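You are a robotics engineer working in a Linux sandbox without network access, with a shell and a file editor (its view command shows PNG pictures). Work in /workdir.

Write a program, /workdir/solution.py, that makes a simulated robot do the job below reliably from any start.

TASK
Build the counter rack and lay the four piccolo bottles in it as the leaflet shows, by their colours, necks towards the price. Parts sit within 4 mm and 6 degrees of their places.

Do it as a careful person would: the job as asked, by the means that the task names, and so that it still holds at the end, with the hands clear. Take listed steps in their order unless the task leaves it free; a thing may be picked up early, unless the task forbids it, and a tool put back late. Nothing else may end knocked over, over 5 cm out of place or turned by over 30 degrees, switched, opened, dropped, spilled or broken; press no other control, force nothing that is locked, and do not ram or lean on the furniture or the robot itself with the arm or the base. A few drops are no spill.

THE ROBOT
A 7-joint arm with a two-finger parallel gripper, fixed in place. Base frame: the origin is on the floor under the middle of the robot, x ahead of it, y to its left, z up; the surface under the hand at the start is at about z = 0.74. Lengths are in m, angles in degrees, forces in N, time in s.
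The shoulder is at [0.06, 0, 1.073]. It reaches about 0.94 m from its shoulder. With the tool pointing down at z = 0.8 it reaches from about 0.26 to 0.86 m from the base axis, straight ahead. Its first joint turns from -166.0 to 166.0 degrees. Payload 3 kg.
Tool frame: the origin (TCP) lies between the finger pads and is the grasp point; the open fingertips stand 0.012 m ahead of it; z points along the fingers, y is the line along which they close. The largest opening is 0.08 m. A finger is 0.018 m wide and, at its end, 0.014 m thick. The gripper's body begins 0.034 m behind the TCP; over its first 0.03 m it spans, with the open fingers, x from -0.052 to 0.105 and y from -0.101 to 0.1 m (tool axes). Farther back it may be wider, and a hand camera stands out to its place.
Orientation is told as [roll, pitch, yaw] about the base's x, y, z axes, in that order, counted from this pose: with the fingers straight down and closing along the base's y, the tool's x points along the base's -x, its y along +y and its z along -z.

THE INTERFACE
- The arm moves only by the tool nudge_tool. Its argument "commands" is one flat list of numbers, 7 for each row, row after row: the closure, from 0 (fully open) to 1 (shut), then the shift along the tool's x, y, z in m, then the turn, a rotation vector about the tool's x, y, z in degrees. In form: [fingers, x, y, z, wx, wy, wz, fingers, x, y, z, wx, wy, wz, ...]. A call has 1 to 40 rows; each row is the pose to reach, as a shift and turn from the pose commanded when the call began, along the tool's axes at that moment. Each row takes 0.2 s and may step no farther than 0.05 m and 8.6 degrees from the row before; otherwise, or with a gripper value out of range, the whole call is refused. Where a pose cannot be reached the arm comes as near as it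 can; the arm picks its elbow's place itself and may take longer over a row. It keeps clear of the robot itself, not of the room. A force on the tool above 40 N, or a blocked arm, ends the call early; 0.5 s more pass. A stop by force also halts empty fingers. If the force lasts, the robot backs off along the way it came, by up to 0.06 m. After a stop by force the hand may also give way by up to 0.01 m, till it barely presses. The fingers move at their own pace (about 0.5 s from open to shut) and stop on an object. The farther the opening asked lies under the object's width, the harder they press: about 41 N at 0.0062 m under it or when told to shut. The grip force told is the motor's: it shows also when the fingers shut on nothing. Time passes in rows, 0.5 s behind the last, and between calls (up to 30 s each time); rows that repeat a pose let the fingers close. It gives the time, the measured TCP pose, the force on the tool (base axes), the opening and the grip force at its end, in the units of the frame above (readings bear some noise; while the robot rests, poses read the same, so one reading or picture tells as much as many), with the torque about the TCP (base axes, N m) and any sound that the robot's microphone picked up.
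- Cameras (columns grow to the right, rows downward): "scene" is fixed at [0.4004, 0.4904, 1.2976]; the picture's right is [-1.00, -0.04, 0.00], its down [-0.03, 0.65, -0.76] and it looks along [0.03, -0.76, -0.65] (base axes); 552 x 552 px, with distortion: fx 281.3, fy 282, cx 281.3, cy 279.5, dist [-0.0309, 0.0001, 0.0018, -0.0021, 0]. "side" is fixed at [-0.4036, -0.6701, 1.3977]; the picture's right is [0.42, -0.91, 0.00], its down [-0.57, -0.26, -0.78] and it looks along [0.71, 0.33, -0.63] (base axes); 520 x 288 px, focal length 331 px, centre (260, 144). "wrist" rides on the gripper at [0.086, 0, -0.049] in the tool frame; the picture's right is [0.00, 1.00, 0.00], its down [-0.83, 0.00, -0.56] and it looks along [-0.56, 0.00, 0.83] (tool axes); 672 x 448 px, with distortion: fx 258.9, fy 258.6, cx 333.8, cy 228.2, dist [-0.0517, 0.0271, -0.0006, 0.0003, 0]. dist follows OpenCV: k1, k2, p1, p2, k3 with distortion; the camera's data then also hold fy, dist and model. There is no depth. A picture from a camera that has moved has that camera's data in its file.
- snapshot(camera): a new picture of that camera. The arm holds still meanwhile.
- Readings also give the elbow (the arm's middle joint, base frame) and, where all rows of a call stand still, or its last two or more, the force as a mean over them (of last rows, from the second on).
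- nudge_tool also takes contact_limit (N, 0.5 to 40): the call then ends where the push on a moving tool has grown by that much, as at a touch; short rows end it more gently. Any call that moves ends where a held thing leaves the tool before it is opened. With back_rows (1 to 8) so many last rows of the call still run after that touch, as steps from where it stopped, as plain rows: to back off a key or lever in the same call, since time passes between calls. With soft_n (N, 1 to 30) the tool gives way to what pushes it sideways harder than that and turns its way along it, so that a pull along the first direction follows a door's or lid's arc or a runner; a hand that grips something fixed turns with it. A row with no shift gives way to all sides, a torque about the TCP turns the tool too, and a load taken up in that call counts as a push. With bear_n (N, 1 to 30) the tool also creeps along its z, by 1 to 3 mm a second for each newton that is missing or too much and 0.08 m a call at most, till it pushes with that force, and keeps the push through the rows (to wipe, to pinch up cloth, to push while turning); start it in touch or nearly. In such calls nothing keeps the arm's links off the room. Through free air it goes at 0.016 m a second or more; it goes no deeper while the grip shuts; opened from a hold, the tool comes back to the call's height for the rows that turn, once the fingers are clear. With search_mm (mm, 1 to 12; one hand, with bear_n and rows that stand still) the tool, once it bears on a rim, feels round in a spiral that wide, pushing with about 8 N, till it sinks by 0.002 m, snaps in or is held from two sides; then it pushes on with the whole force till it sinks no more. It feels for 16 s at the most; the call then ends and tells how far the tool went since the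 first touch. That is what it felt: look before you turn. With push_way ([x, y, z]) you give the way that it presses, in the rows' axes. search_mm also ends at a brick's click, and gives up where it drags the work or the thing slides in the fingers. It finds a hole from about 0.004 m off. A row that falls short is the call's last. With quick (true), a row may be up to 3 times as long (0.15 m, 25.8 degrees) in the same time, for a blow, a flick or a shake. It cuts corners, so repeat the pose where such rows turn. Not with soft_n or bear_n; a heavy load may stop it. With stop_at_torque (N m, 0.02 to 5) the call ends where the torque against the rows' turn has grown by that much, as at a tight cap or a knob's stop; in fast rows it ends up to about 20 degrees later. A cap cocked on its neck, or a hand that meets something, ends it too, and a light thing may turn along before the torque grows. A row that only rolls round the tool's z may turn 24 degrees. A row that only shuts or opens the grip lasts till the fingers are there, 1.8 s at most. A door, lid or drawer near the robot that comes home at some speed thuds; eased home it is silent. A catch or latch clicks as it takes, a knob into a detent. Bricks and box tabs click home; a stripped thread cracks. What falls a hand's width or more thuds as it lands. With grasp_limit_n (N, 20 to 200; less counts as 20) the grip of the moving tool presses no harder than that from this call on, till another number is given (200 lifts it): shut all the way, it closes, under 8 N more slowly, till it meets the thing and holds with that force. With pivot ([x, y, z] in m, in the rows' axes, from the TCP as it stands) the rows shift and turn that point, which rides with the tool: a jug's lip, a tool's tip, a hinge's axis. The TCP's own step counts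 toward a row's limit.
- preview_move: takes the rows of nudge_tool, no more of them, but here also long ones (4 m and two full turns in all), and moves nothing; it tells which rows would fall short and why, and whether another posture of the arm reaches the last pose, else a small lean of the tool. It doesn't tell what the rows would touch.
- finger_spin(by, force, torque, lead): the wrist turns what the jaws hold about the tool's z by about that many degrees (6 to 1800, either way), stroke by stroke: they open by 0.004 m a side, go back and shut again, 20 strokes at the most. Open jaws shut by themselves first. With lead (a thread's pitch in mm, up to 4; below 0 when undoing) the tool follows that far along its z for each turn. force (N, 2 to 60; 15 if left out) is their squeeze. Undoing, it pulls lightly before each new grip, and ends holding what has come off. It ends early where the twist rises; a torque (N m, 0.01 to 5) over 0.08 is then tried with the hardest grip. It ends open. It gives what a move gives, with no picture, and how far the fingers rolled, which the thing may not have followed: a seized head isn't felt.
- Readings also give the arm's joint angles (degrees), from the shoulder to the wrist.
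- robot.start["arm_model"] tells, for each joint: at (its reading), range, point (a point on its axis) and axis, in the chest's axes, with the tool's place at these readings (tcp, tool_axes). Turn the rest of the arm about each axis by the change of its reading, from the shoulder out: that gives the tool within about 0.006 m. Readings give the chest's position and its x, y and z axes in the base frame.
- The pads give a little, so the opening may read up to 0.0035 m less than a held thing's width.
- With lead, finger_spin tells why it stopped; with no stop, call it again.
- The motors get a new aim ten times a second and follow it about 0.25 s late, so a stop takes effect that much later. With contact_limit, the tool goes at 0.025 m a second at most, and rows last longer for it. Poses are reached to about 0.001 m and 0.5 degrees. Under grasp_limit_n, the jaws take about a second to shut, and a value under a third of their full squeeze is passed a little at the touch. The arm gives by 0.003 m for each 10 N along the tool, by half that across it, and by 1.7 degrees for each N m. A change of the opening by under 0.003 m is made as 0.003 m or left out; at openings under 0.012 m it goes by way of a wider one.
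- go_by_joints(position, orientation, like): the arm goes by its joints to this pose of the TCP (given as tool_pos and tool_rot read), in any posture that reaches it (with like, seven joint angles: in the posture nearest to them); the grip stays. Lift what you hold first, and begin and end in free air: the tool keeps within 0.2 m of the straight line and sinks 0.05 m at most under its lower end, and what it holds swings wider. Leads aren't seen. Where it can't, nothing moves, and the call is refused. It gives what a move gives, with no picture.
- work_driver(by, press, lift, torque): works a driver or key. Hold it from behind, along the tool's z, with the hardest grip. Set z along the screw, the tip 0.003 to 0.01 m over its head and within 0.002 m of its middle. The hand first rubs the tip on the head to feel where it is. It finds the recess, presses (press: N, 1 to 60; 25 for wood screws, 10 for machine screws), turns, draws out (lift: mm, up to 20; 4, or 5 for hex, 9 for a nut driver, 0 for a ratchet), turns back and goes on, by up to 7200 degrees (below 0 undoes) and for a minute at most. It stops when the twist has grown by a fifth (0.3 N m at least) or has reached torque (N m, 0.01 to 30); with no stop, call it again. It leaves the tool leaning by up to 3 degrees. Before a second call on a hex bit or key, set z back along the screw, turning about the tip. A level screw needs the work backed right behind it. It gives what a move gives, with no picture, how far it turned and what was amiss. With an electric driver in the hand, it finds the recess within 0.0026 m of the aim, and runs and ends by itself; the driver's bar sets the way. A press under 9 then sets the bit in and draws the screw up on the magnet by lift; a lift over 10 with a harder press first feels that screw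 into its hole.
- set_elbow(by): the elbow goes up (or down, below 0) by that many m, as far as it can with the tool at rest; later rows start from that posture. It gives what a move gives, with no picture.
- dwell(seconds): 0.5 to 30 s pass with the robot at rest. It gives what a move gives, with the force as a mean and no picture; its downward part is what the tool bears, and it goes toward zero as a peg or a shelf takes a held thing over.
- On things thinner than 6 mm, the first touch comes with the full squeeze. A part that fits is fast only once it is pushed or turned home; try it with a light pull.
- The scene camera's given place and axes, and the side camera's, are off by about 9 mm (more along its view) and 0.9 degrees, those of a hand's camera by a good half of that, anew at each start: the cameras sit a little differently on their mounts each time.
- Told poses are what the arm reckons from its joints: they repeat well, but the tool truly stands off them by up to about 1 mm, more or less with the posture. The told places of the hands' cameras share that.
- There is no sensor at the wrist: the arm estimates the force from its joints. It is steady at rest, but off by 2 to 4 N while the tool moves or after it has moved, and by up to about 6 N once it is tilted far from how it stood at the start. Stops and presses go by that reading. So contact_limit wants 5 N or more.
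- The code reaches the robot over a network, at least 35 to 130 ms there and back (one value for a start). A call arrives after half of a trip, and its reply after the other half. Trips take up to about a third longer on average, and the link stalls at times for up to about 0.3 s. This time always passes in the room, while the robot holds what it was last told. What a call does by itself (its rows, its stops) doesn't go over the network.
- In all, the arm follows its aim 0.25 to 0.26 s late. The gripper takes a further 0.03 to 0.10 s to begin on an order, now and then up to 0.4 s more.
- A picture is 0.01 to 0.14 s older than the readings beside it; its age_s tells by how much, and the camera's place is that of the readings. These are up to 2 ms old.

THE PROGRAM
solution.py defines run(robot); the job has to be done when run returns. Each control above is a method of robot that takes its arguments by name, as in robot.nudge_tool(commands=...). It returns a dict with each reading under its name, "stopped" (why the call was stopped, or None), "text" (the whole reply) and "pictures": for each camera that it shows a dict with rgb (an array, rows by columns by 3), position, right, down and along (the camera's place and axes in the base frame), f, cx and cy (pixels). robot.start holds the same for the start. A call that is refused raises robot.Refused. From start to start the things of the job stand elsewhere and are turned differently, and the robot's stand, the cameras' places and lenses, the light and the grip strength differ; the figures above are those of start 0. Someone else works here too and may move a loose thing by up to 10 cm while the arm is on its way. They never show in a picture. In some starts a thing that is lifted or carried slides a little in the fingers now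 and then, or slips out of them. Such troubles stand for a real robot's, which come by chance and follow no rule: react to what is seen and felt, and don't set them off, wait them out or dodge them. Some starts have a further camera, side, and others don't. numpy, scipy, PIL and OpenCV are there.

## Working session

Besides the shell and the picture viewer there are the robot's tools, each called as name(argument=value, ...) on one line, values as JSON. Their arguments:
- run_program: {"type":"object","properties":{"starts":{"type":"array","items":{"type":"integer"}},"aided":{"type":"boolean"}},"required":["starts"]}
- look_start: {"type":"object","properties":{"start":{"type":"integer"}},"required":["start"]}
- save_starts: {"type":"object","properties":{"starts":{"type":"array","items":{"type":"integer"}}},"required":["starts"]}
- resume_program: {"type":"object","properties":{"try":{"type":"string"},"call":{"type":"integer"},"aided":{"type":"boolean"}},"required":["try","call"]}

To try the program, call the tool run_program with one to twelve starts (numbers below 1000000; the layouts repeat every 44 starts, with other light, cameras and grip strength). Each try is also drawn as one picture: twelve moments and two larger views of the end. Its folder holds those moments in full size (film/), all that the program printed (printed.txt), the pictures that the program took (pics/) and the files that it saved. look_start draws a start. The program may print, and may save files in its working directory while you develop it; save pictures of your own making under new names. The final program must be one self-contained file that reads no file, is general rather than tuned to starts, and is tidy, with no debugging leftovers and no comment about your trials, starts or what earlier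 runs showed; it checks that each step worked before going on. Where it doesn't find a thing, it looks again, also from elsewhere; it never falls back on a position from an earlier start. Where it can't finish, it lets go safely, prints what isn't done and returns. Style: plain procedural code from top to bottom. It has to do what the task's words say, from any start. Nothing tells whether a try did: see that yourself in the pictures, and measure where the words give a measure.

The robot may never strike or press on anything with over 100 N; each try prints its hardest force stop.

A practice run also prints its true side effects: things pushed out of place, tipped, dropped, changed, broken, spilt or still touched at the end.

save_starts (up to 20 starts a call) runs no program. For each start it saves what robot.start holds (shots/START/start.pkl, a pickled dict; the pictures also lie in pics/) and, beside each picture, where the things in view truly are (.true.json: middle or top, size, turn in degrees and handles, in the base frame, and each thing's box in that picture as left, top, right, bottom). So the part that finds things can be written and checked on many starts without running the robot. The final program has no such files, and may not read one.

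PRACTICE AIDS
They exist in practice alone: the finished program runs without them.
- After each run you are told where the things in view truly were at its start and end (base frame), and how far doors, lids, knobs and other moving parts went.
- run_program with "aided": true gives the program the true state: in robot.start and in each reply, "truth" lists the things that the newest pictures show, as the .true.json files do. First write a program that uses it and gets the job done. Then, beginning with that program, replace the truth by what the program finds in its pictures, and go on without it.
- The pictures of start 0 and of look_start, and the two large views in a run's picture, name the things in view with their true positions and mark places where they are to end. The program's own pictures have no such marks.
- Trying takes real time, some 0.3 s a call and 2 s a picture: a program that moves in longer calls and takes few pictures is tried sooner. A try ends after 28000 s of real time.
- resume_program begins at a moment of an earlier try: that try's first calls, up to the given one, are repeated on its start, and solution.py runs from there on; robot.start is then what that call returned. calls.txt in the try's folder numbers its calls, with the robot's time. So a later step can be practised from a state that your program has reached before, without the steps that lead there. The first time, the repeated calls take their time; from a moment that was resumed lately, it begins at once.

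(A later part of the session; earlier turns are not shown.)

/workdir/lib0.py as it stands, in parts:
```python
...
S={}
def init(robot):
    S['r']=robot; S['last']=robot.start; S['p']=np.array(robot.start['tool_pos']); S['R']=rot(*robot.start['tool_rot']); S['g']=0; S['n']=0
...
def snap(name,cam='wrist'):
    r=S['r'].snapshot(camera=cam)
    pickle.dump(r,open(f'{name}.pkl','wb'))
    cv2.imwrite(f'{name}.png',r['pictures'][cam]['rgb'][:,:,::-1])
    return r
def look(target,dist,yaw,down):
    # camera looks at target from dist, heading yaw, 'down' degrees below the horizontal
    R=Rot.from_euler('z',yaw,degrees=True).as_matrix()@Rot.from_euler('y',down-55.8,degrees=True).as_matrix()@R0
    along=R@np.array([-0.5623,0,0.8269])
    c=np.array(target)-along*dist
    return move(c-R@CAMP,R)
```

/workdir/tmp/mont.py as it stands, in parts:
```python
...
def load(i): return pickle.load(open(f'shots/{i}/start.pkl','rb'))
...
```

run_program(starts=[2], aided=true)

```text
start 2: the program ran to its end; ended at 26 s after 24 calls; force stops 0; side effects: none; picture: runs/004_start2/film.png
truly, at the start (base frame, m): rack plinth middle [0.432, 0.426, 0.767], turned 122.0 degrees; rack post middle [0.636, 0.317, 0.798], turned -47.0 degrees; rack post middle [0.677, 0.273, 0.798], turned -47.0 degrees; rack post middle [0.718, 0.229, 0.798], turned -47.0 degrees; rack post middle [0.76, 0.186, 0.798], turned -47.0 degrees; low cradle rail middle [0.635, 0.169, 0.762], turned -60.0 degrees; tall cradle rail middle [0.567, 0.128, 0.768], turned -47.0 degrees; piccolo bottle middle [0.168, 0.601, 0.775], turned 49.0 degrees; piccolo bottle middle [0.119, 0.545, 0.775], turned 49.0 degrees; piccolo bottle middle [0.217, 0.656, 0.775], turned 49.0 degrees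; piccolo bottle middle [0.266, 0.712, 0.775], turned 49.0 degrees; leaflet middle [0.606, 0.647, 0.873], turned -52.0 degrees; parts board middle [0.193, 0.626, 0.747], turned -41.0 degrees; parts board middle [0.625, 0.182, 0.754], turned -47.0 degrees
truly, at the end (base frame, m): rack plinth middle [0.432, 0.426, 0.767], turned 122.0 degrees; rack post middle [0.636, 0.317, 0.798], turned -47.0 degrees; rack post middle [0.677, 0.273, 0.798], turned -47.0 degrees; rack post middle [0.718, 0.229, 0.798], turned -47.0 degrees; rack post middle [0.76, 0.186, 0.798], turned -47.0 degrees; low cradle rail middle [0.635, 0.169, 0.762], turned -60.0 degrees; tall cradle rail middle [0.567, 0.128, 0.768], turned -47.0 degrees; piccolo bottle middle [0.168, 0.601, 0.775], turned 49.0 degrees; piccolo bottle middle [0.119, 0.545, 0.775], turned 49.0 degrees; piccolo bottle middle [0.217, 0.656, 0.775], turned 49.0 degrees; piccolo bottle middle [0.266, 0.712, 0.775], turned 49.0 degrees; parts board middle [0.193, 0.626, 0.747], turned -41.0 degrees; leaflet middle [0.606, 0.647, 0.873], turned -52.0 degrees
.798], 'size': [0.02, 0.02, 0.086], 'yaw': -47.0, 'tilt': 0, 'foot_top_z': [0.755, 0.841]}, {'name': 'rack post', 'centre': [0.677, 0.273, 0.798], 'size': [0.02, 0.02, 0.086], 'yaw': -47.0, 'tilt': 0, 'foot_top_z': [0.755, 0.841]}, {'name': 'rack post', 'centre': [0.718, 0.229, 0.798], 'size': [0.02, 0.02, 0.086], 'yaw': -47.0, 'tilt': 0, 'foot_top_z': [0.755, 0.841]}, {'name': 'rack post', 'centre': [0.76, 0.186, 0.798], 'size': [0.02, 0.02, 0.086], 'yaw': -47.0, 'tilt': 0, 'foot_top_z': [0.755, 0.841]}, {'name': 'low cradle rail', 'centre': [0.635, 0.169, 0.762], 'size': [0.226, 0.026, 0.026], 'yaw': -60.0, 'tilt': 0, 'foot_top_z': [0.749, 0.775]}, {'name': 'tall cradle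 rail', 'centre': [0.567, 0.128, 0.768], 'size': [0.226, 0.026, 0.038], 'yaw': -47.0, 'tilt': 0, 'foot_top_z': [0.749, 0.787]}, {'name': 'piccolo bottle', 'centre': [0.168, 0.601, 0.775], 'size': [0.052, 0.052, 0.196], 'yaw': 49.0, 'tilt': 90, 'foot_top_z': [0.747, 0.802]}, {'name': 'piccolo bottle', 'centre': [0.119, 0.545, 0.775], 'size': [0.052, 0.052, 0.196], 'yaw': 49.0, 'tilt': 90, 'foot_top_z': [0.747, 0.802]}, {'name': 'piccolo bottle', 'centre': [0.217, 0.656, 0.775], 'size': [0.052, 0.052, 0.196], 'yaw': 49.0, 'tilt': 90, 'foot_top_z': [0.747, 0.802]}, {'name': 'piccolo bottle', 'centre': [0.266, 0.712, 0.775], 'size': [0.052, 0.052, 0.196], 'yaw': 49.0, 'tilt': 90, 'foot_top_z': [0.747, 0.802]}, {'name': 'leaflet', 'centre': [0.606, 0.647, 0.873], 'size': [0.42, 0.193, 0.265], 'yaw': -52.0, 'tilt': 0, 'foot_top_z': [0.74, 1.005]}, {'name': 'parts board', 'centre': [0.193, 0.626, 0.747], 'size': [0.27, 0.32, 0.014], 'yaw': -41.0, 'tilt': 0, 'foot_top_z': [0.74, 0.754]}, {'name': 'parts board', 'centre': [0.625, 0.182, 0.754], 'size': [0.27, 0.32, 0.029], 'yaw': -47.0, 'tilt': 0, 'foot_top_z': [0.74, 0.769]}]
t: 1.8
tool_pos: [0.5031, 0.5662, 1.018]
tool_rot: [0.1, -20.7, 37.8]
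wrist_force: [0.6, -0.7, 1.0]
ft_torque: [0.03, -0.12, -0.04]
grip_width: 0.08
gripper_force: 0.1
joint angles: [50.0, 23.5, 2.9, 100.7, -10.5, 36.2, 22.0]
elbow: [0.1861, 0.1569, 1.3301]
joints allow a turn about the tool's z of: [130.0, -250.0]
chest position: [0.0001, 0.0001, 1.073]
chest axes: [[1.0, 0.0, 0.0], [0.0, 1.0, -0.0001], [0.0, 0.0001, 1.0]]
dict_keys(['stopped', 'text', 't', 'tool_pos', 'tool_rot', 'wrist_force', 'ft_torque', 'grip_width', 'gripper_force', 'joint angles', 'elbow', "joints allow a turn about the tool's z of", 'chest position', 'chest axes', 'truth', 'pictures']) dict_keys([])
```

```bash
cd /workdir; ls runs/004_start2 runs/004_start2/*/ | head -80; cat > tmp/tile.py <<'E'
import sys,cv2,numpy as np
out=sys.argv[1]; nc=int(sys.argv[2]); sc=float(sys.argv[3]); fs=sys.argv[4:]
ims=[cv2.imread(f) for f in fs]
h,w=ims[0].shape[:2]
ims=[cv2.resize(i,(int(w*sc),int(h*sc)),interpolation=cv2.INTER_CUBIC if sc>1 else cv2.INTER_AREA) for i in ims]
while len(ims)%nc: ims.append(ims[0]*0)
cv2.imwrite(out,np.vstack([np.hstack(ims[i:i+nc]) for i in range(0,len(ims),nc)]))
E
d=runs/004_start2; f=$(dirname $(find $d -name leaf.png)); python3 tmp/tile.py tmp/a.png 2 1.25 $f/leaf0.png $f/leaf1.png $f/leaf3.png $f/leaf2.png;  python3 tmp/tile.py tmp/b.png 2 1.25 $f/pl1.png $f/pl2.png $f/b0.png $f/b1.png
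```

```text
runs/004_start2:
b0.pkl
b0.png
b1.pkl
b1.png
bt0.pkl
bt0.png
calls.txt
film
film.png
leaf.pkl
leaf.png
leaf0.pkl
leaf0.png
leaf1.pkl
leaf1.png
leaf2.pkl
leaf2.png
leaf3.pkl
leaf3.png
pics
pl0.pkl
pl0.png
pl1.pkl
pl1.png
pl2.pkl
pl2.png
printed.txt
solution.py

runs/004_start2/film/:
00_0s.png
01_0s.png
02_5s.png
03_5s.png
04_12s.png
05_12s.png
06_18s.png
07_18s.png
08_26s.png
09_26s.png
10_26s.png
11_26s.png

runs/004_start2/pics/:
000_scene.json
000_scene.png
000_side.json
000_side.png
000_wrist.json
000_wrist.png
002_wrist.json
002_wrist.png
004_wrist.json
004_wrist.png
007_wrist.json
007_wrist.png
009_wrist.json
009_wrist.png
011_wrist.json
011_wrist.png
014_wrist.json
014_wrist.png
016_wrist.json
016_wrist.png
018_wrist.json
018_wrist.png
022_wrist.json
022_wrist.png
024_wrist.json
024_wrist.png
028_wrist.json
028_wrist.png
```

View /workdir/tmp/a.png

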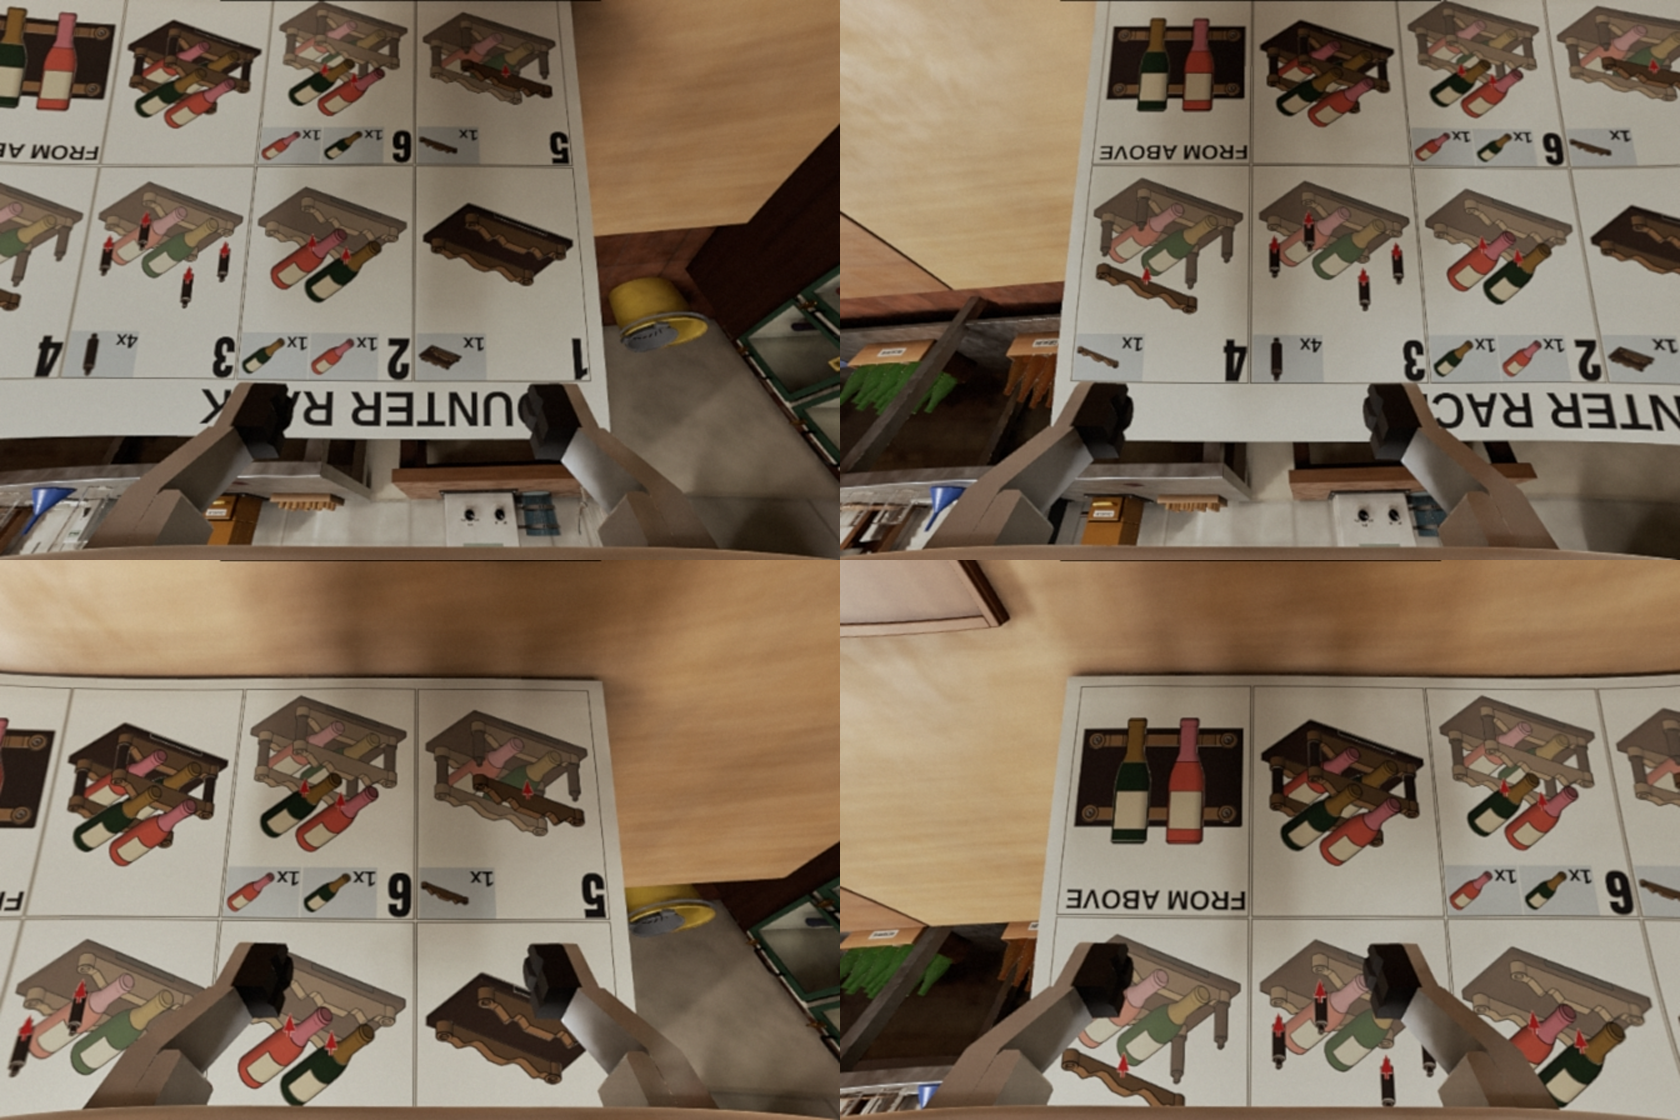

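View /workdir/tmp/b.png

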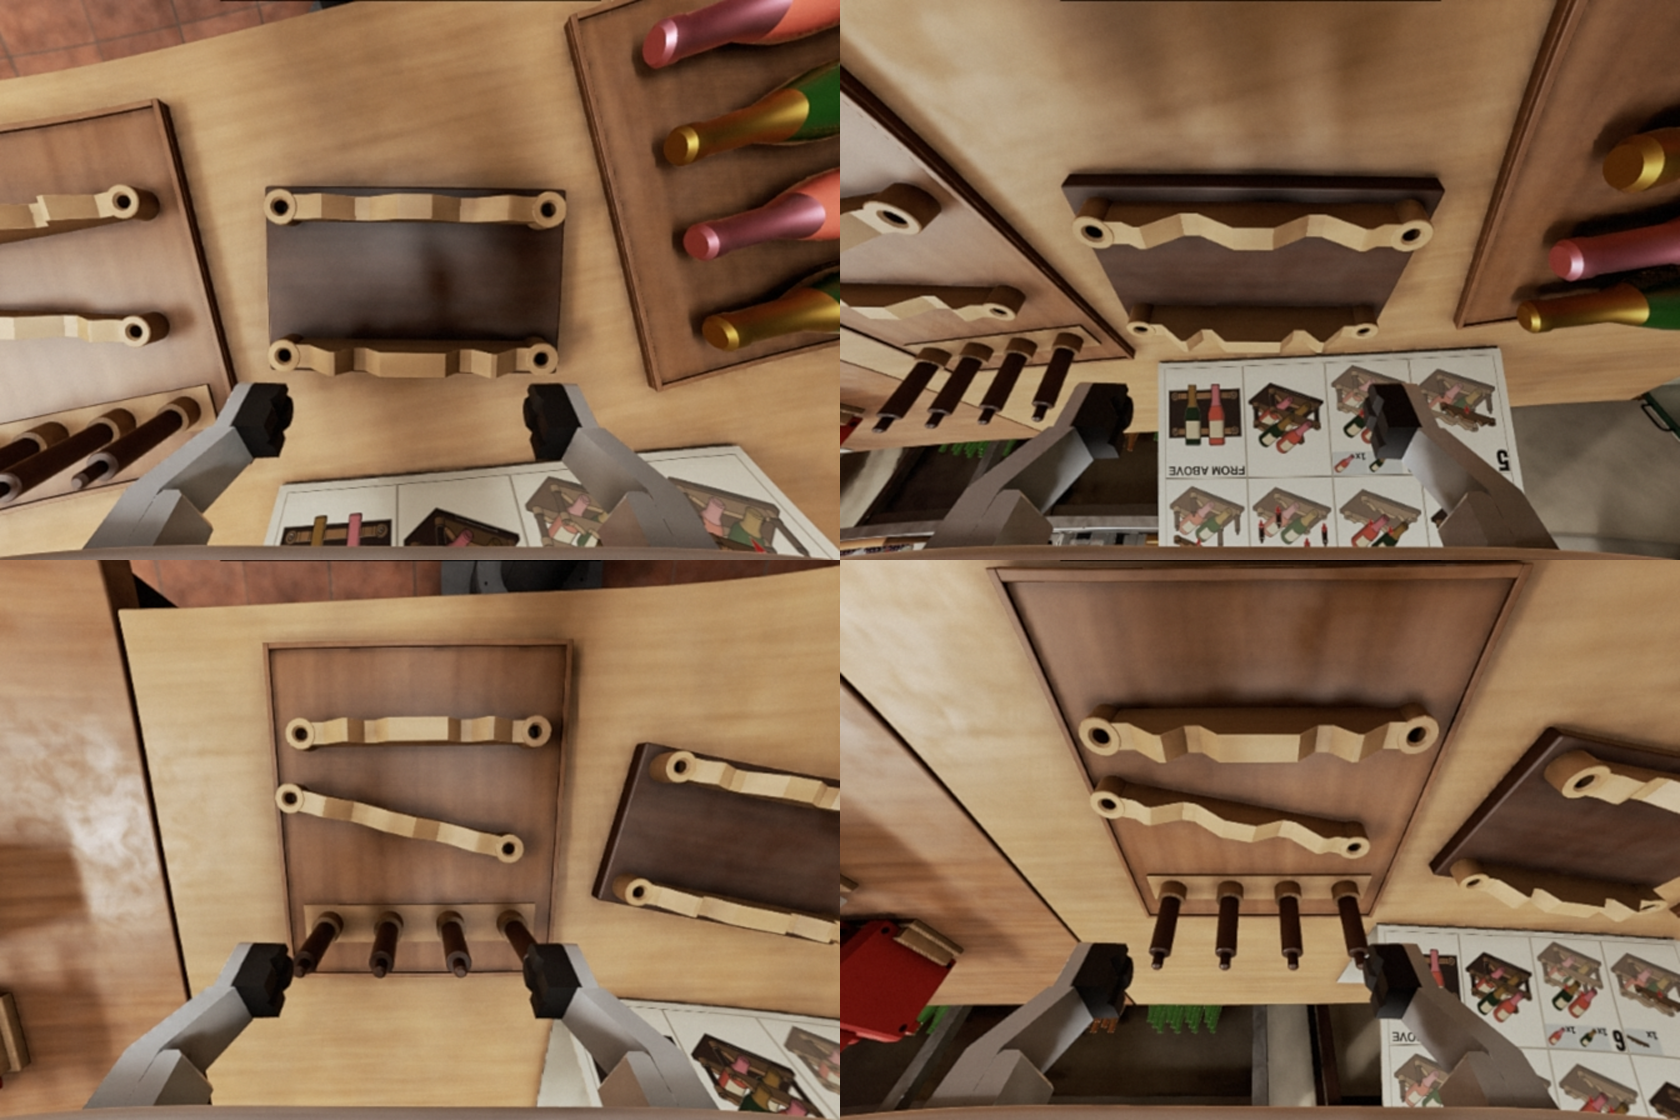

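```bash
cd /workdir; python3 -c "
import cv2,numpy as np
d='runs/004_start2/'
a=cv2.imread(d+'leaf1.png')[::-1,::-1]; b=cv2.imread(d+'leaf3.png')[::-1,::-1]; c=cv2.imread(d+'leaf2.png')[::-1,::-1];e=cv2.imread(d+'leaf0.png')[::-1,::-1]
z=lambda i:cv2.resize(i,None,fx=3,fy=3,interpolation=cv2.INTER_LANCZOS4)
cv2.imwrite('tmp/a.png',np.vstack([z(a[135:320,0:490]),z(b[150:350,180:670])]))
"
```

```text
(no output)
```

View /workdir/tmp/a.png

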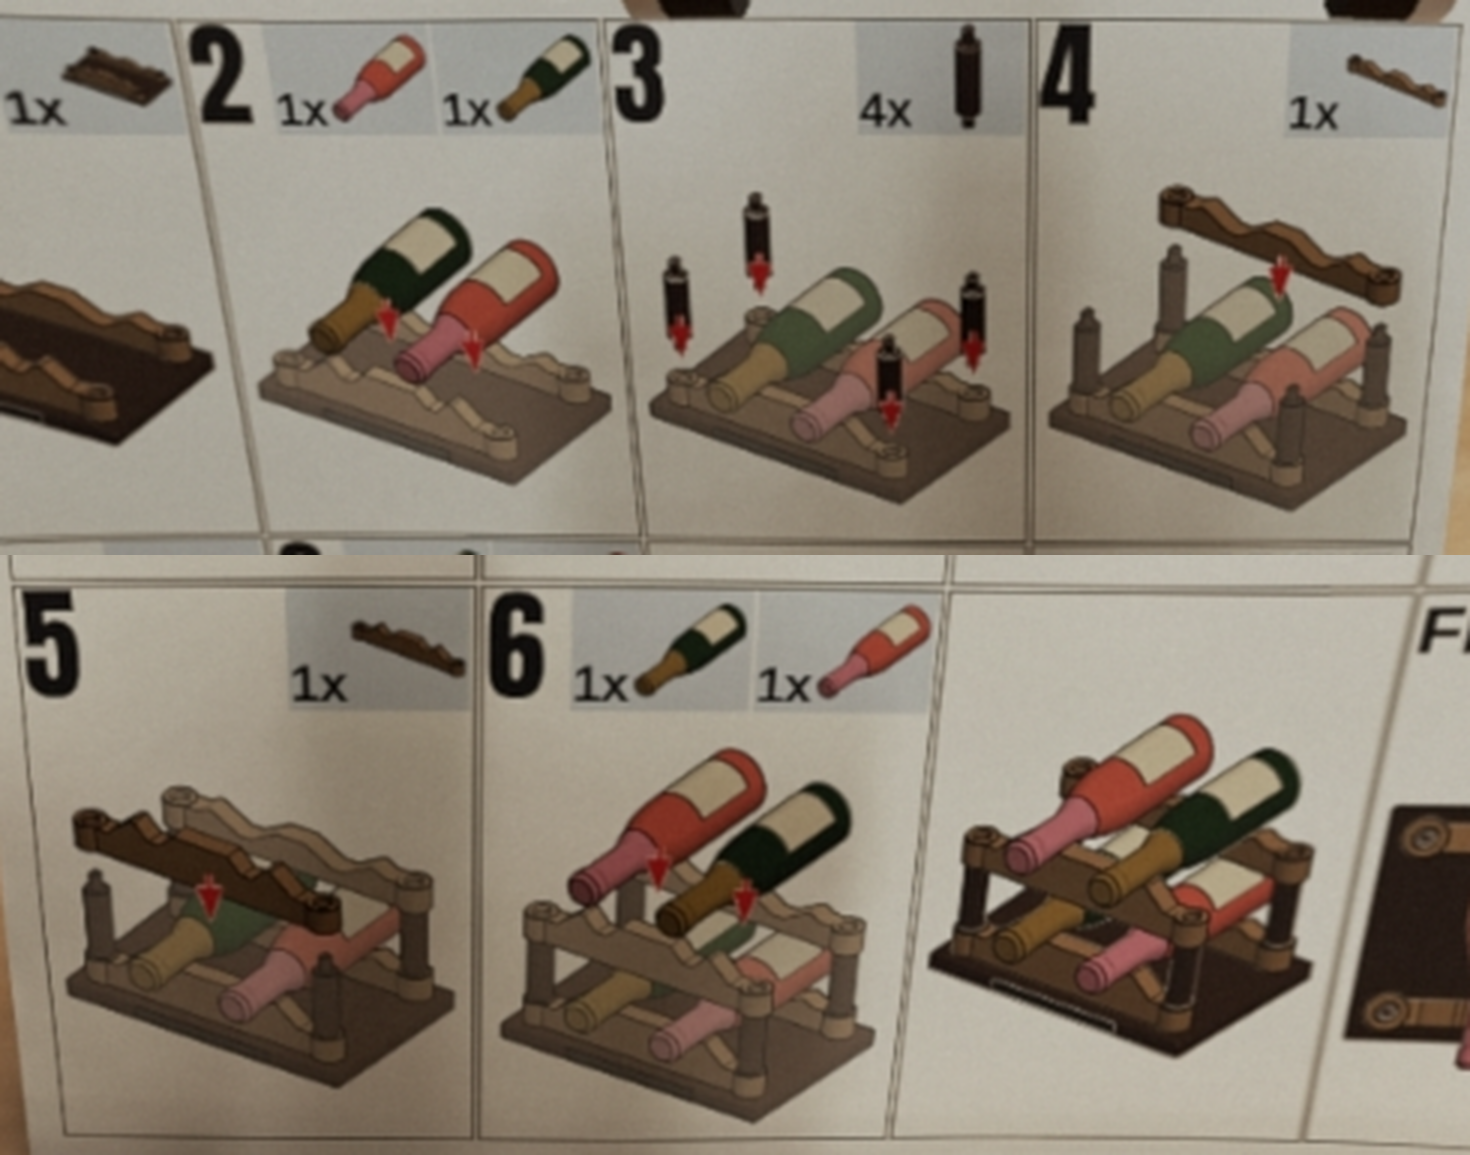

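View /workdir/runs/004_start2/film.png

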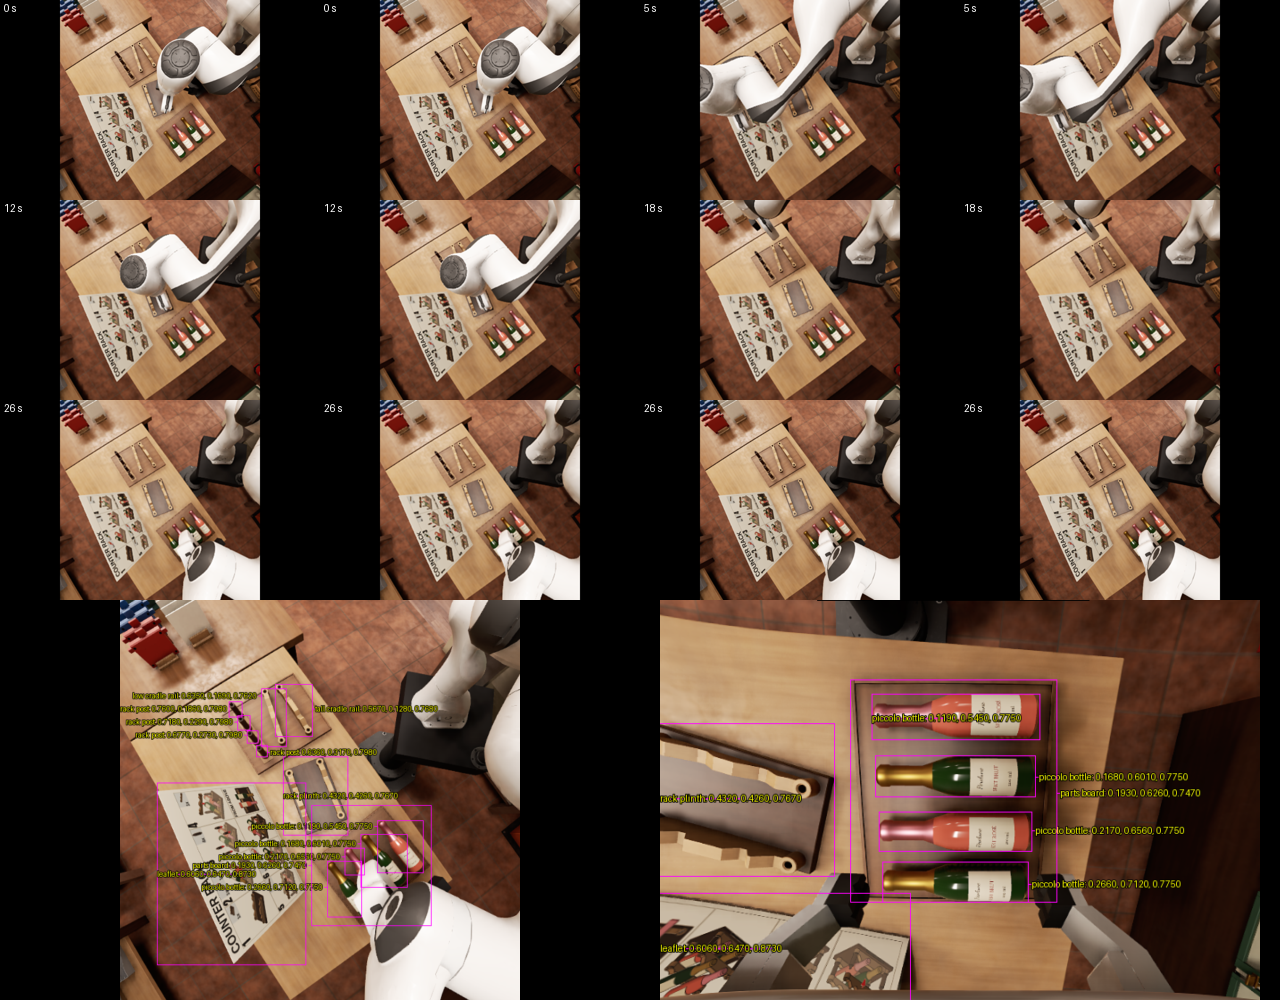

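```bash
cd /workdir; python3 tmp/tile.py tmp/a.png 6 0.38 $(for i in $(seq 0 31); do echo shots/$i/pics/000_wrist.png; done)
cat > tmp/leafs.py <<'E'
import pickle,numpy as np,cv2,json,glob
def proj(pic,P):
    d=P-pic['position']; x=d@pic['right'];y=d@pic['down'];z=d@pic['along']; x=x/z;y=y/z
    k1,k2,p1,p2,k3=pic.get('dist',np.zeros(5)); r=x*x+y*y; s=1+k1*r+k2*r*r
    return np.stack([pic['f']*(x*s+2*p1*x*y+p2*(r+2*x*x))+pic['cx'],pic.get('fy',pic['f'])*(y*s+p1*(r+2*y*y)+2*p2*x*y)+pic['cy']],-1)
ims=[]
for i in range(32):
    s=pickle.load(open(f'shots/{i}/start.pkl','rb')); th={}
    for f in glob.glob(f'shots/{i}/pics/*.true.json'):
        for t in json.load(open(f))['things']: th[(t['name'],tuple(t['centre']))]=t
    T=list(th.values())
    b=np.mean([t['centre'] for t in T if 'bottle' in t['name']],0); p=np.mean([t['centre'] for t in T if 'post' in t['name']],0); pl=[t for t in T if 'plinth' in t['name']][0]
    r=np.mean([t['centre'] for t in T if 'rail' in t['name']],0)
    v=b-(r*2+p)/3; v[2]=0; D=np.linalg.norm(v); v/=D; u=np.array([v[1],-v[0],0])
    c=np.array(pl['centre'])+u*0.29; c[2]=0.873
    if i>19: print(i,pl['centre'],pl['yaw'],b.round(2),p.round(2),round(D,3),list(s['pictures']),s['tool_pos'],s['pictures']['scene']['position'])
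    up=u*0.35+np.array([0,0,.94])
    X,Y=np.meshgrid(np.linspace(.3,-.3,400),np.linspace(.17,-.17,226))
    P=c+X[...,None]*v+Y[...,None]*up
    best=None
    for n in ('scene',):
        pic=s['pictures'][n]; uv=proj(pic,P).astype('f4')
        im=cv2.remap(pic['rgb'],uv[...,0],uv[...,1],cv2.INTER_CUBIC)[:,:,::-1].copy()
    cv2.putText(im,str(i),(5,25),0,.8,(0,255,255),2); ims.append(im)
cv2.imwrite('tmp/b.png',np.vstack([np.hstack(ims[i:i+4]) for i in range(0,32,4)]))
E
python3 tmp/leafs.py
```

```text
20 [0.347, 0.368, 0.767] -35.0 [0.13 0.61 0.78] [0.66 0.23 0.8 ] 0.659 ['scene', 'wrist', 'side'] [0.1889, 0.5054, 0.9974] [0.3988 0.647  1.2936]
21 [0.511, 0.382, 0.767] 52.0 [0.27 0.65 0.78] [0.78 0.22 0.8 ] 0.658 ['scene', 'wrist', 'side'] [0.5188, -0.0007, 0.9986] [0.0554 0.4968 1.4547]
22 [0.391, -0.307, 0.767] -169.0 [ 0.6  -0.08  0.78] [ 0.21 -0.58  0.8 ] 0.631 ['scene', 'wrist', 'side'] [0.3372, -0.3485, 1.094] [0.4014 0.4893 1.4592]
23 [0.393, 0.432, 0.767] -115.0 [0.16 0.68 0.78] [0.69 0.26 0.8 ] 0.664 ['scene', 'wrist', 'side'] [0.3887, 0.2901, 1.0822] [0.3997 0.4985 1.4533]
24 [0.392, 0.413, 0.767] -4.0 [0.18 0.65 0.78] [0.73 0.2  0.8 ] 0.713 ['scene', 'wrist', 'side'] [0.4454, 0.0687, 1.0236] [0.4003 0.4968 1.4536]
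25 [0.399, 0.349, 0.767] 138.0 [0.18 0.56 0.78] [0.71 0.18 0.8 ] 0.637 ['scene', 'wrist', 'side'] [0.3925, 0.1202, 1.0801] [0.0556 0.4979 1.4546]
26 [0.438, 0.448, 0.767] 87.0 [0.18 0.72 0.78] [0.74 0.3  0.8 ] 0.684 ['scene', 'wrist', 'side'] [0.2177, 0.3058, 1.0449] [0.2199 0.4988 1.2932]
27 [0.392, 0.397, 0.767] -102.0 [0.2  0.63 0.78] [0.69 0.23 0.8 ] 0.637 ['scene', 'wrist', 'side'] [0.2771, 0.3715, 1.0274] [0.3999 0.4989 1.4532]
28 [0.616, 0.072, 0.767] 145.0 [0.64 0.41 0.78] [ 0.71 -0.25  0.8 ] 0.672 ['scene', 'wrist', 'side'] [0.4059, 0.1504, 1.0614] [ 0.4021 -0.4927  1.4557]
29 [0.483, 0.04, 0.767] -164.0 [0.48 0.42 0.78] [ 0.58 -0.3   0.8 ] 0.697 ['scene', 'wrist', 'side'] [0.393, 0.284, 1.0602] [0.0571 0.6428 1.2982]
30 [0.384, 0.375, 0.767] -146.0 [0.15 0.57 0.78] [0.68 0.2  0.8 ] 0.632 ['scene', 'wrist', 'side'] [0.101, 0.3934, 1.0183] [0.3992 0.4967 1.4536]
31 [0.418, 0.331, 0.767] 61.0 [0.21 0.53 0.78] [0.7 0.2 0.8] 0.57 ['scene', 'wrist', 'side'] [0.34, 0.3742, 1.0502] [ 0.4017 -0.4917  1.4564]
```

View /workdir/tmp/a.png

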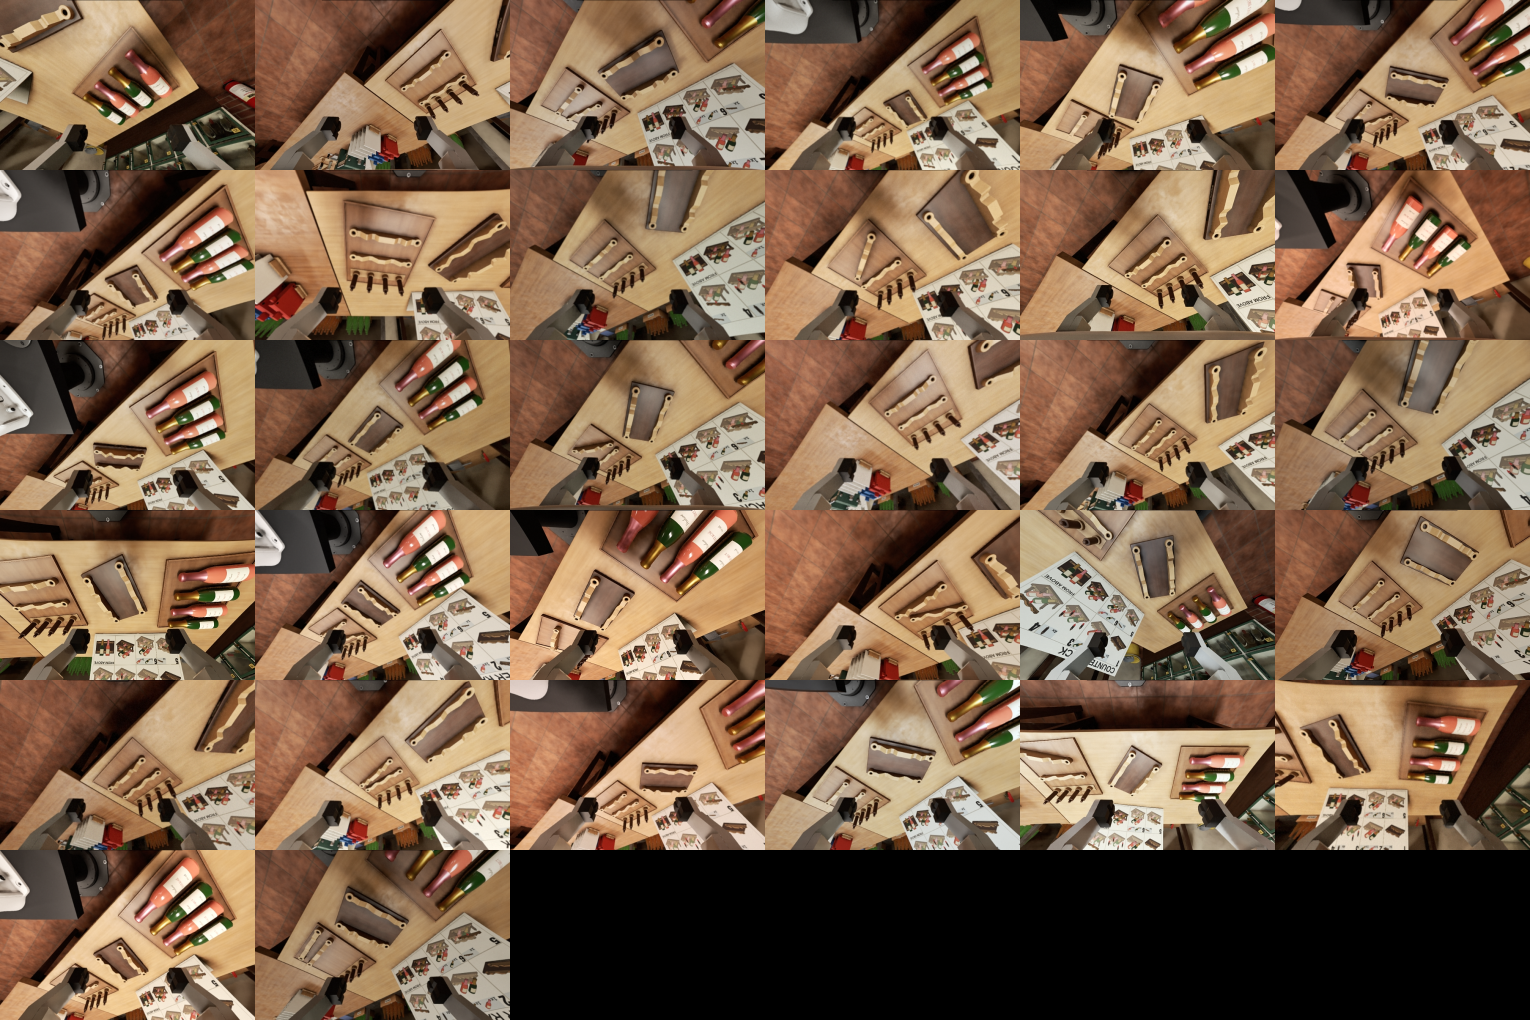

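View /workdir/tmp/b.png

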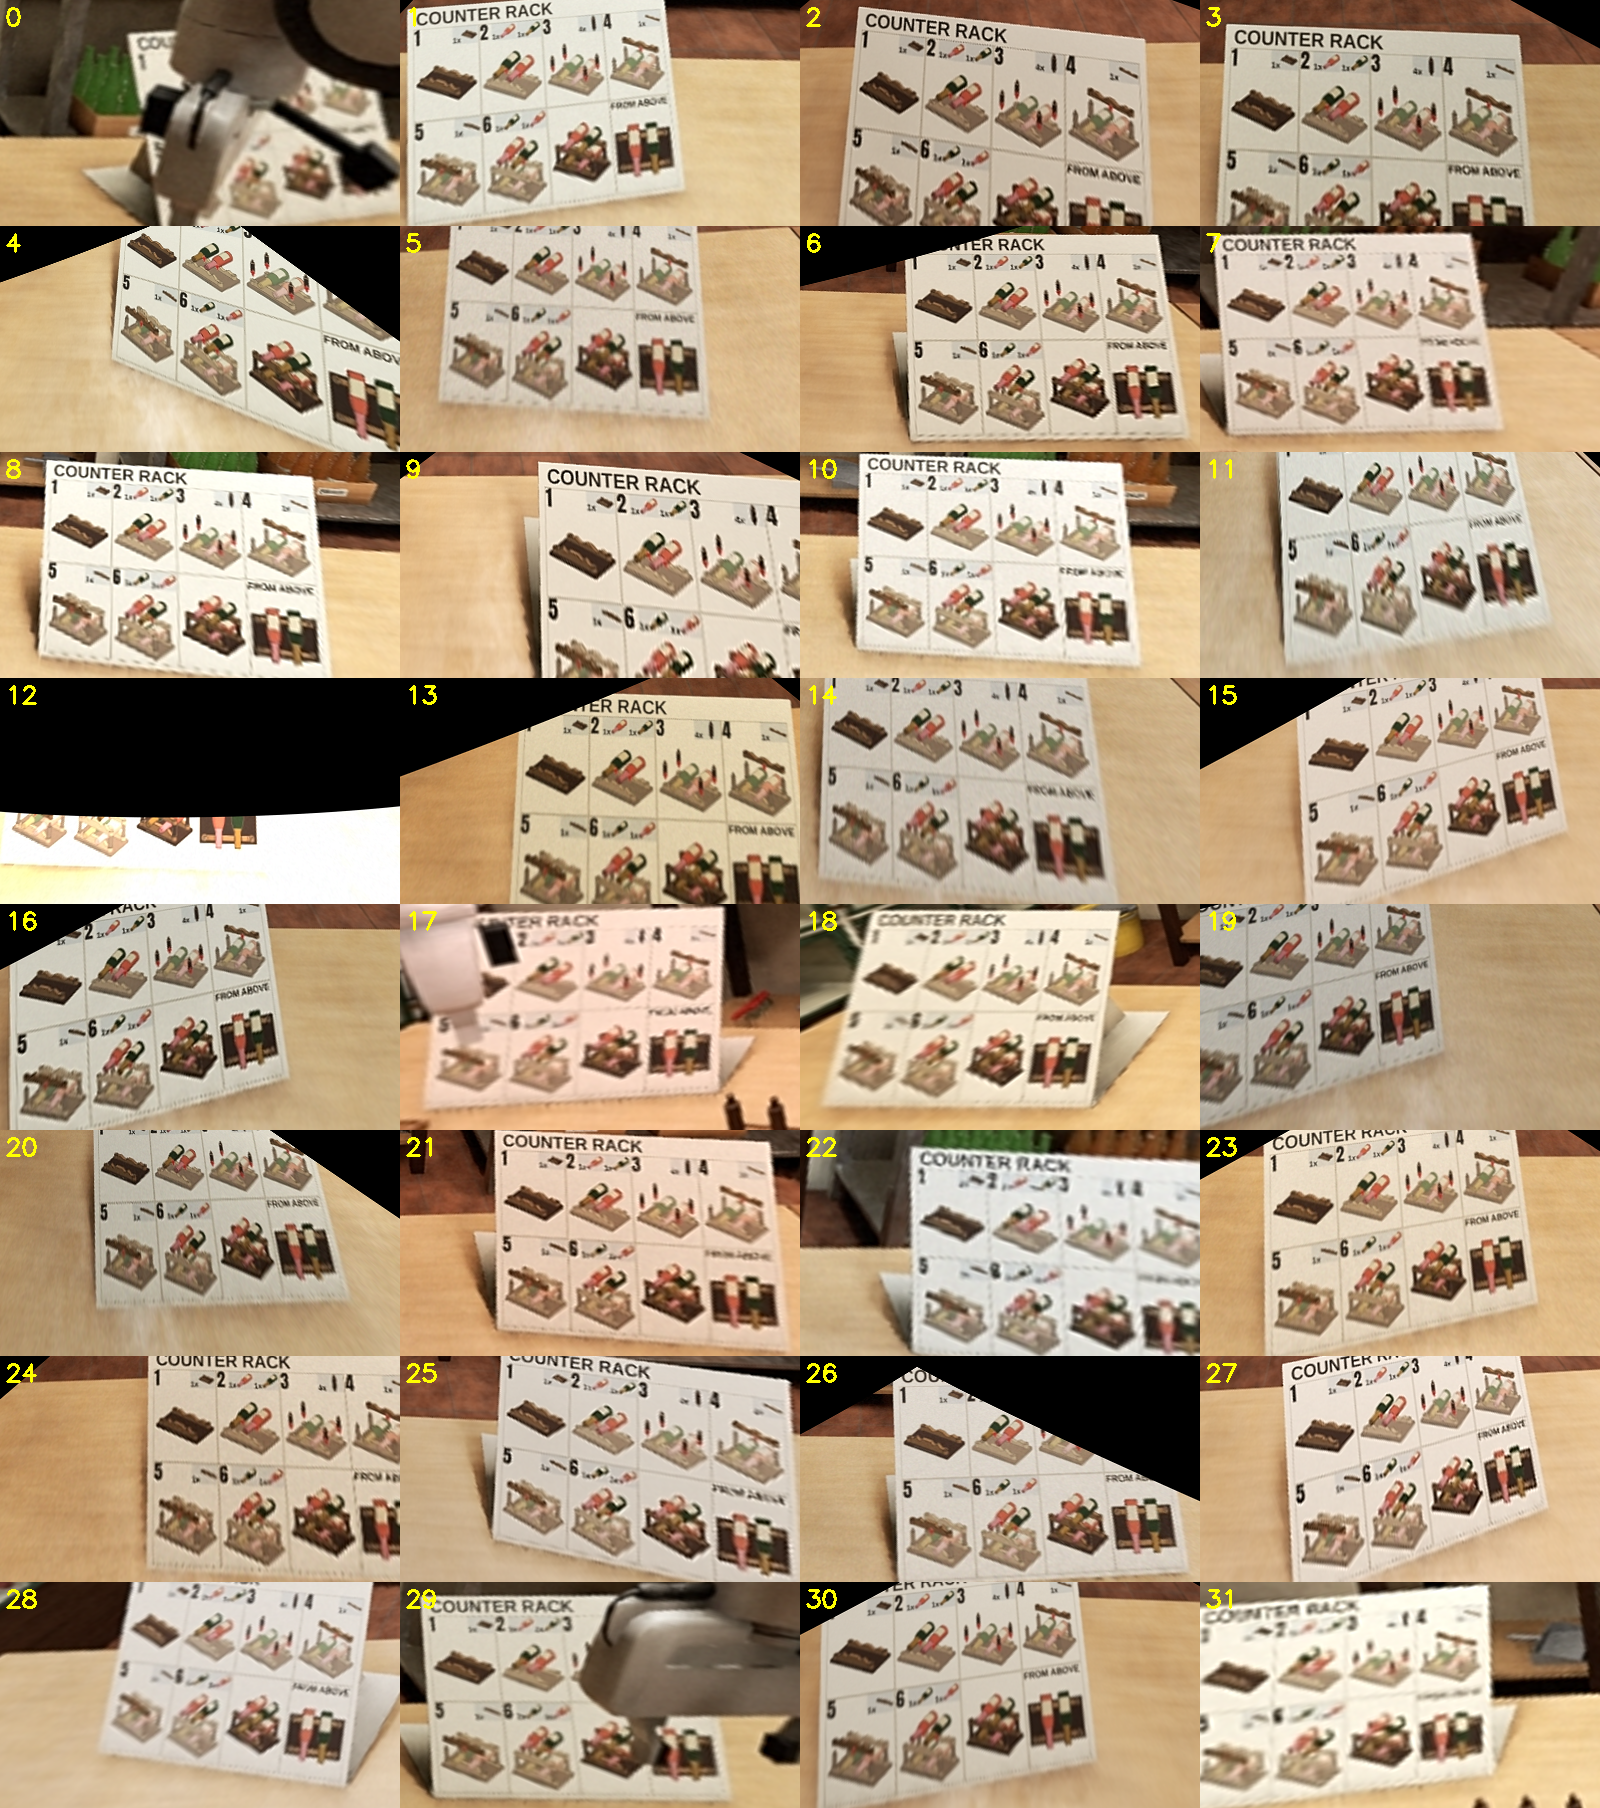

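```bash
cd /workdir; cat lib0.py > solution.py; cat >> solution.py <<'E'
def still():
    S['r'].dwell(seconds=0.5)
def lk(name,*a):
    look(*a); still(); snap(name)
def run(robot):
    init(robot)
    L=np.array([0.606,0.647,0.873]); a=np.radians(38); u=np.array([np.cos(a),np.sin(a),0]); v=np.array([-u[1],u[0],0])
    P=np.array([0.432,0.426,0.78])
    lk('p0',P,0.24,32,85)
    lk('p1',P,0.2,32,70)
    lk('p2',P,0.22,32,35)
    lk('p3',P,0.22,-13,60)
    lk('p4',P,0.22,-58,85)
    lk('p5',P,0.22,-58,45)
    lk('p6',P,0.22,77,60)
    lk('p7',P,0.22,122,75)
    lk('p8',P+[0,0,0.0],0.2,32,125)
    e=np.array([np.cos(np.radians(122)),np.sin(np.radians(122)),0]); f=np.array([e[1],-e[0],0])
    lk('p9',P+e*0.09-f*0.06,0.13,32,75)
    lk('p10',P+e*0.08+f*0.06,0.13,32,65)
    look(P,0.3,32,70)
    B=np.array([0.64,0.19,0.77])
    look(B,0.35,43,70)
    lk('r0',[0.6,0.15,0.77],0.22,43,80)
    lk('r1',[0.567,0.128,0.77],0.17,43,40)
    lk('r2',[0.635,0.169,0.77],0.17,30,55)
    lk('r3',[0.6,0.15,0.77],0.22,-30,60)
    look(B,0.35,43,70)
    lk('q0',[0.698,0.251,0.81],0.19,43,35)
    lk('q1',[0.698,0.251,0.81],0.17,43,60)
    lk('q2',[0.698,0.251,0.81],0.2,0,60)
    lk('q3',[0.677,0.273,0.81],0.16,43,85)
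    look(B,0.35,43,70)
    T=np.array([0.19,0.63,0.775])
    look(T,0.35,49,70)
    lk('t0',T,0.3,49,85)
    lk('t1',[0.168,0.601,0.775],0.17,49,70)
    lk('t2',[0.168,0.601,0.775],0.19,49,40)
    lk('t3',T,0.25,139,70)
    lk('t4',T,0.25,0,60)
    look(T,0.35,49,70)
    look(L,0.3,38,40)
    C=L-v*0.155+[0,0,-0.085]-u*0.075
    lk('f0',C,0.17,38,30)
    lk('f1',C,0.14,38,30)
    lk('f2',C+v*0.1,0.14,38,30)
    look(L,0.3,38,40)
E
```

```text
(no output)
```

run_program(starts=[2])

```text
start 2: the program ran to its end; ended at 101 s after 89 calls; force stops 1, the hardest at 44 N; side effects: none; picture: runs/005_start2/film.png
truly, at the start (base frame, m): rack plinth middle [0.432, 0.426, 0.767], turned 122.0 degrees; rack post middle [0.636, 0.317, 0.798], turned -47.0 degrees; rack post middle [0.677, 0.273, 0.798], turned -47.0 degrees; rack post middle [0.718, 0.229, 0.798], turned -47.0 degrees; rack post middle [0.76, 0.186, 0.798], turned -47.0 degrees; low cradle rail middle [0.635, 0.169, 0.762], turned -60.0 degrees; tall cradle rail middle [0.567, 0.128, 0.768], turned -47.0 degrees; piccolo bottle middle [0.168, 0.601, 0.775], turned 49.0 degrees; piccolo bottle middle [0.119, 0.545, 0.775], turned 49.0 degrees; piccolo bottle middle [0.217, 0.656, 0.775], turned 49.0 degrees; piccolo bottle middle [0.266, 0.712, 0.775], turned 49.0 degrees; leaflet middle [0.606, 0.647, 0.873], turned -52.0 degrees; parts board middle [0.193, 0.626, 0.747], turned -41.0 degrees; parts board middle [0.625, 0.182, 0.754], turned -47.0 degrees
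truly, at the end (base frame, m): rack plinth middle [0.432, 0.426, 0.767], turned 122.0 degrees; rack post middle [0.636, 0.309, 0.798], turned -49.0 degrees; rack post middle [0.676, 0.265, 0.798], turned -48.0 degrees; rack post middle [0.716, 0.22, 0.798], turned -48.0 degrees; rack post middle [0.736, 0.132, 0.765], turned -14.0 degrees; low cradle rail middle [0.631, 0.164, 0.762], turned -61.0 degrees; tall cradle rail middle [0.563, 0.124, 0.768], turned -48.0 degrees; piccolo bottle middle [0.168, 0.601, 0.775], turned 49.0 degrees; piccolo bottle middle [0.119, 0.545, 0.775], turned 49.0 degrees; piccolo bottle middle [0.217, 0.656, 0.775], turned 49.0 degrees; piccolo bottle middle [0.266, 0.712, 0.775], turned 49.0 degrees; leaflet middle [0.606, 0.647, 0.873], turned -52.0 degrees; parts board middle [0.193, 0.626, 0.747], turned -41.0 degrees
STOP t: 42.0
tool_pos: [0.729, 0.2032, 0.8074]
tool_rot: [2.6, -27.5, 78.8]
wrist_force: [2.2, -1.3, 4.3]
ft_torque: [-0.04, -0.01, 0.1]
grip_width: 0.08
gripper_force: 0.0
joint angles: [0.6, 45.6, 14.8, 96.2, 28.9, 34.8, -92.5]
elbow: [0.3413, 0.0241, 1.2369]
joints allow a turn about the tool's z of: [220.0, -160.0]
chest position: [0.0, -0.0001, 1.073]
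chest axes: [[1.0, -0.0002, 0.0002], [0.0002, 1.0, 0.0], [-0.0002, 0.0, 1.0]]
stops so far: 1, the hardest at 44 N
stopped in row 5: the force on the tool passed its limit at 44 N (the readings are from after the stop); the commanded pose is now the measured one
```

```bash
cd /workdir; f=runs/005_start2; python3 tmp/tile.py tmp/a.png 2 1.2 $f/p8.png $f/p9.png $f/r1.png $f/q0.png $f/t1.png $f/f1.png
```

```text
(no output)
```

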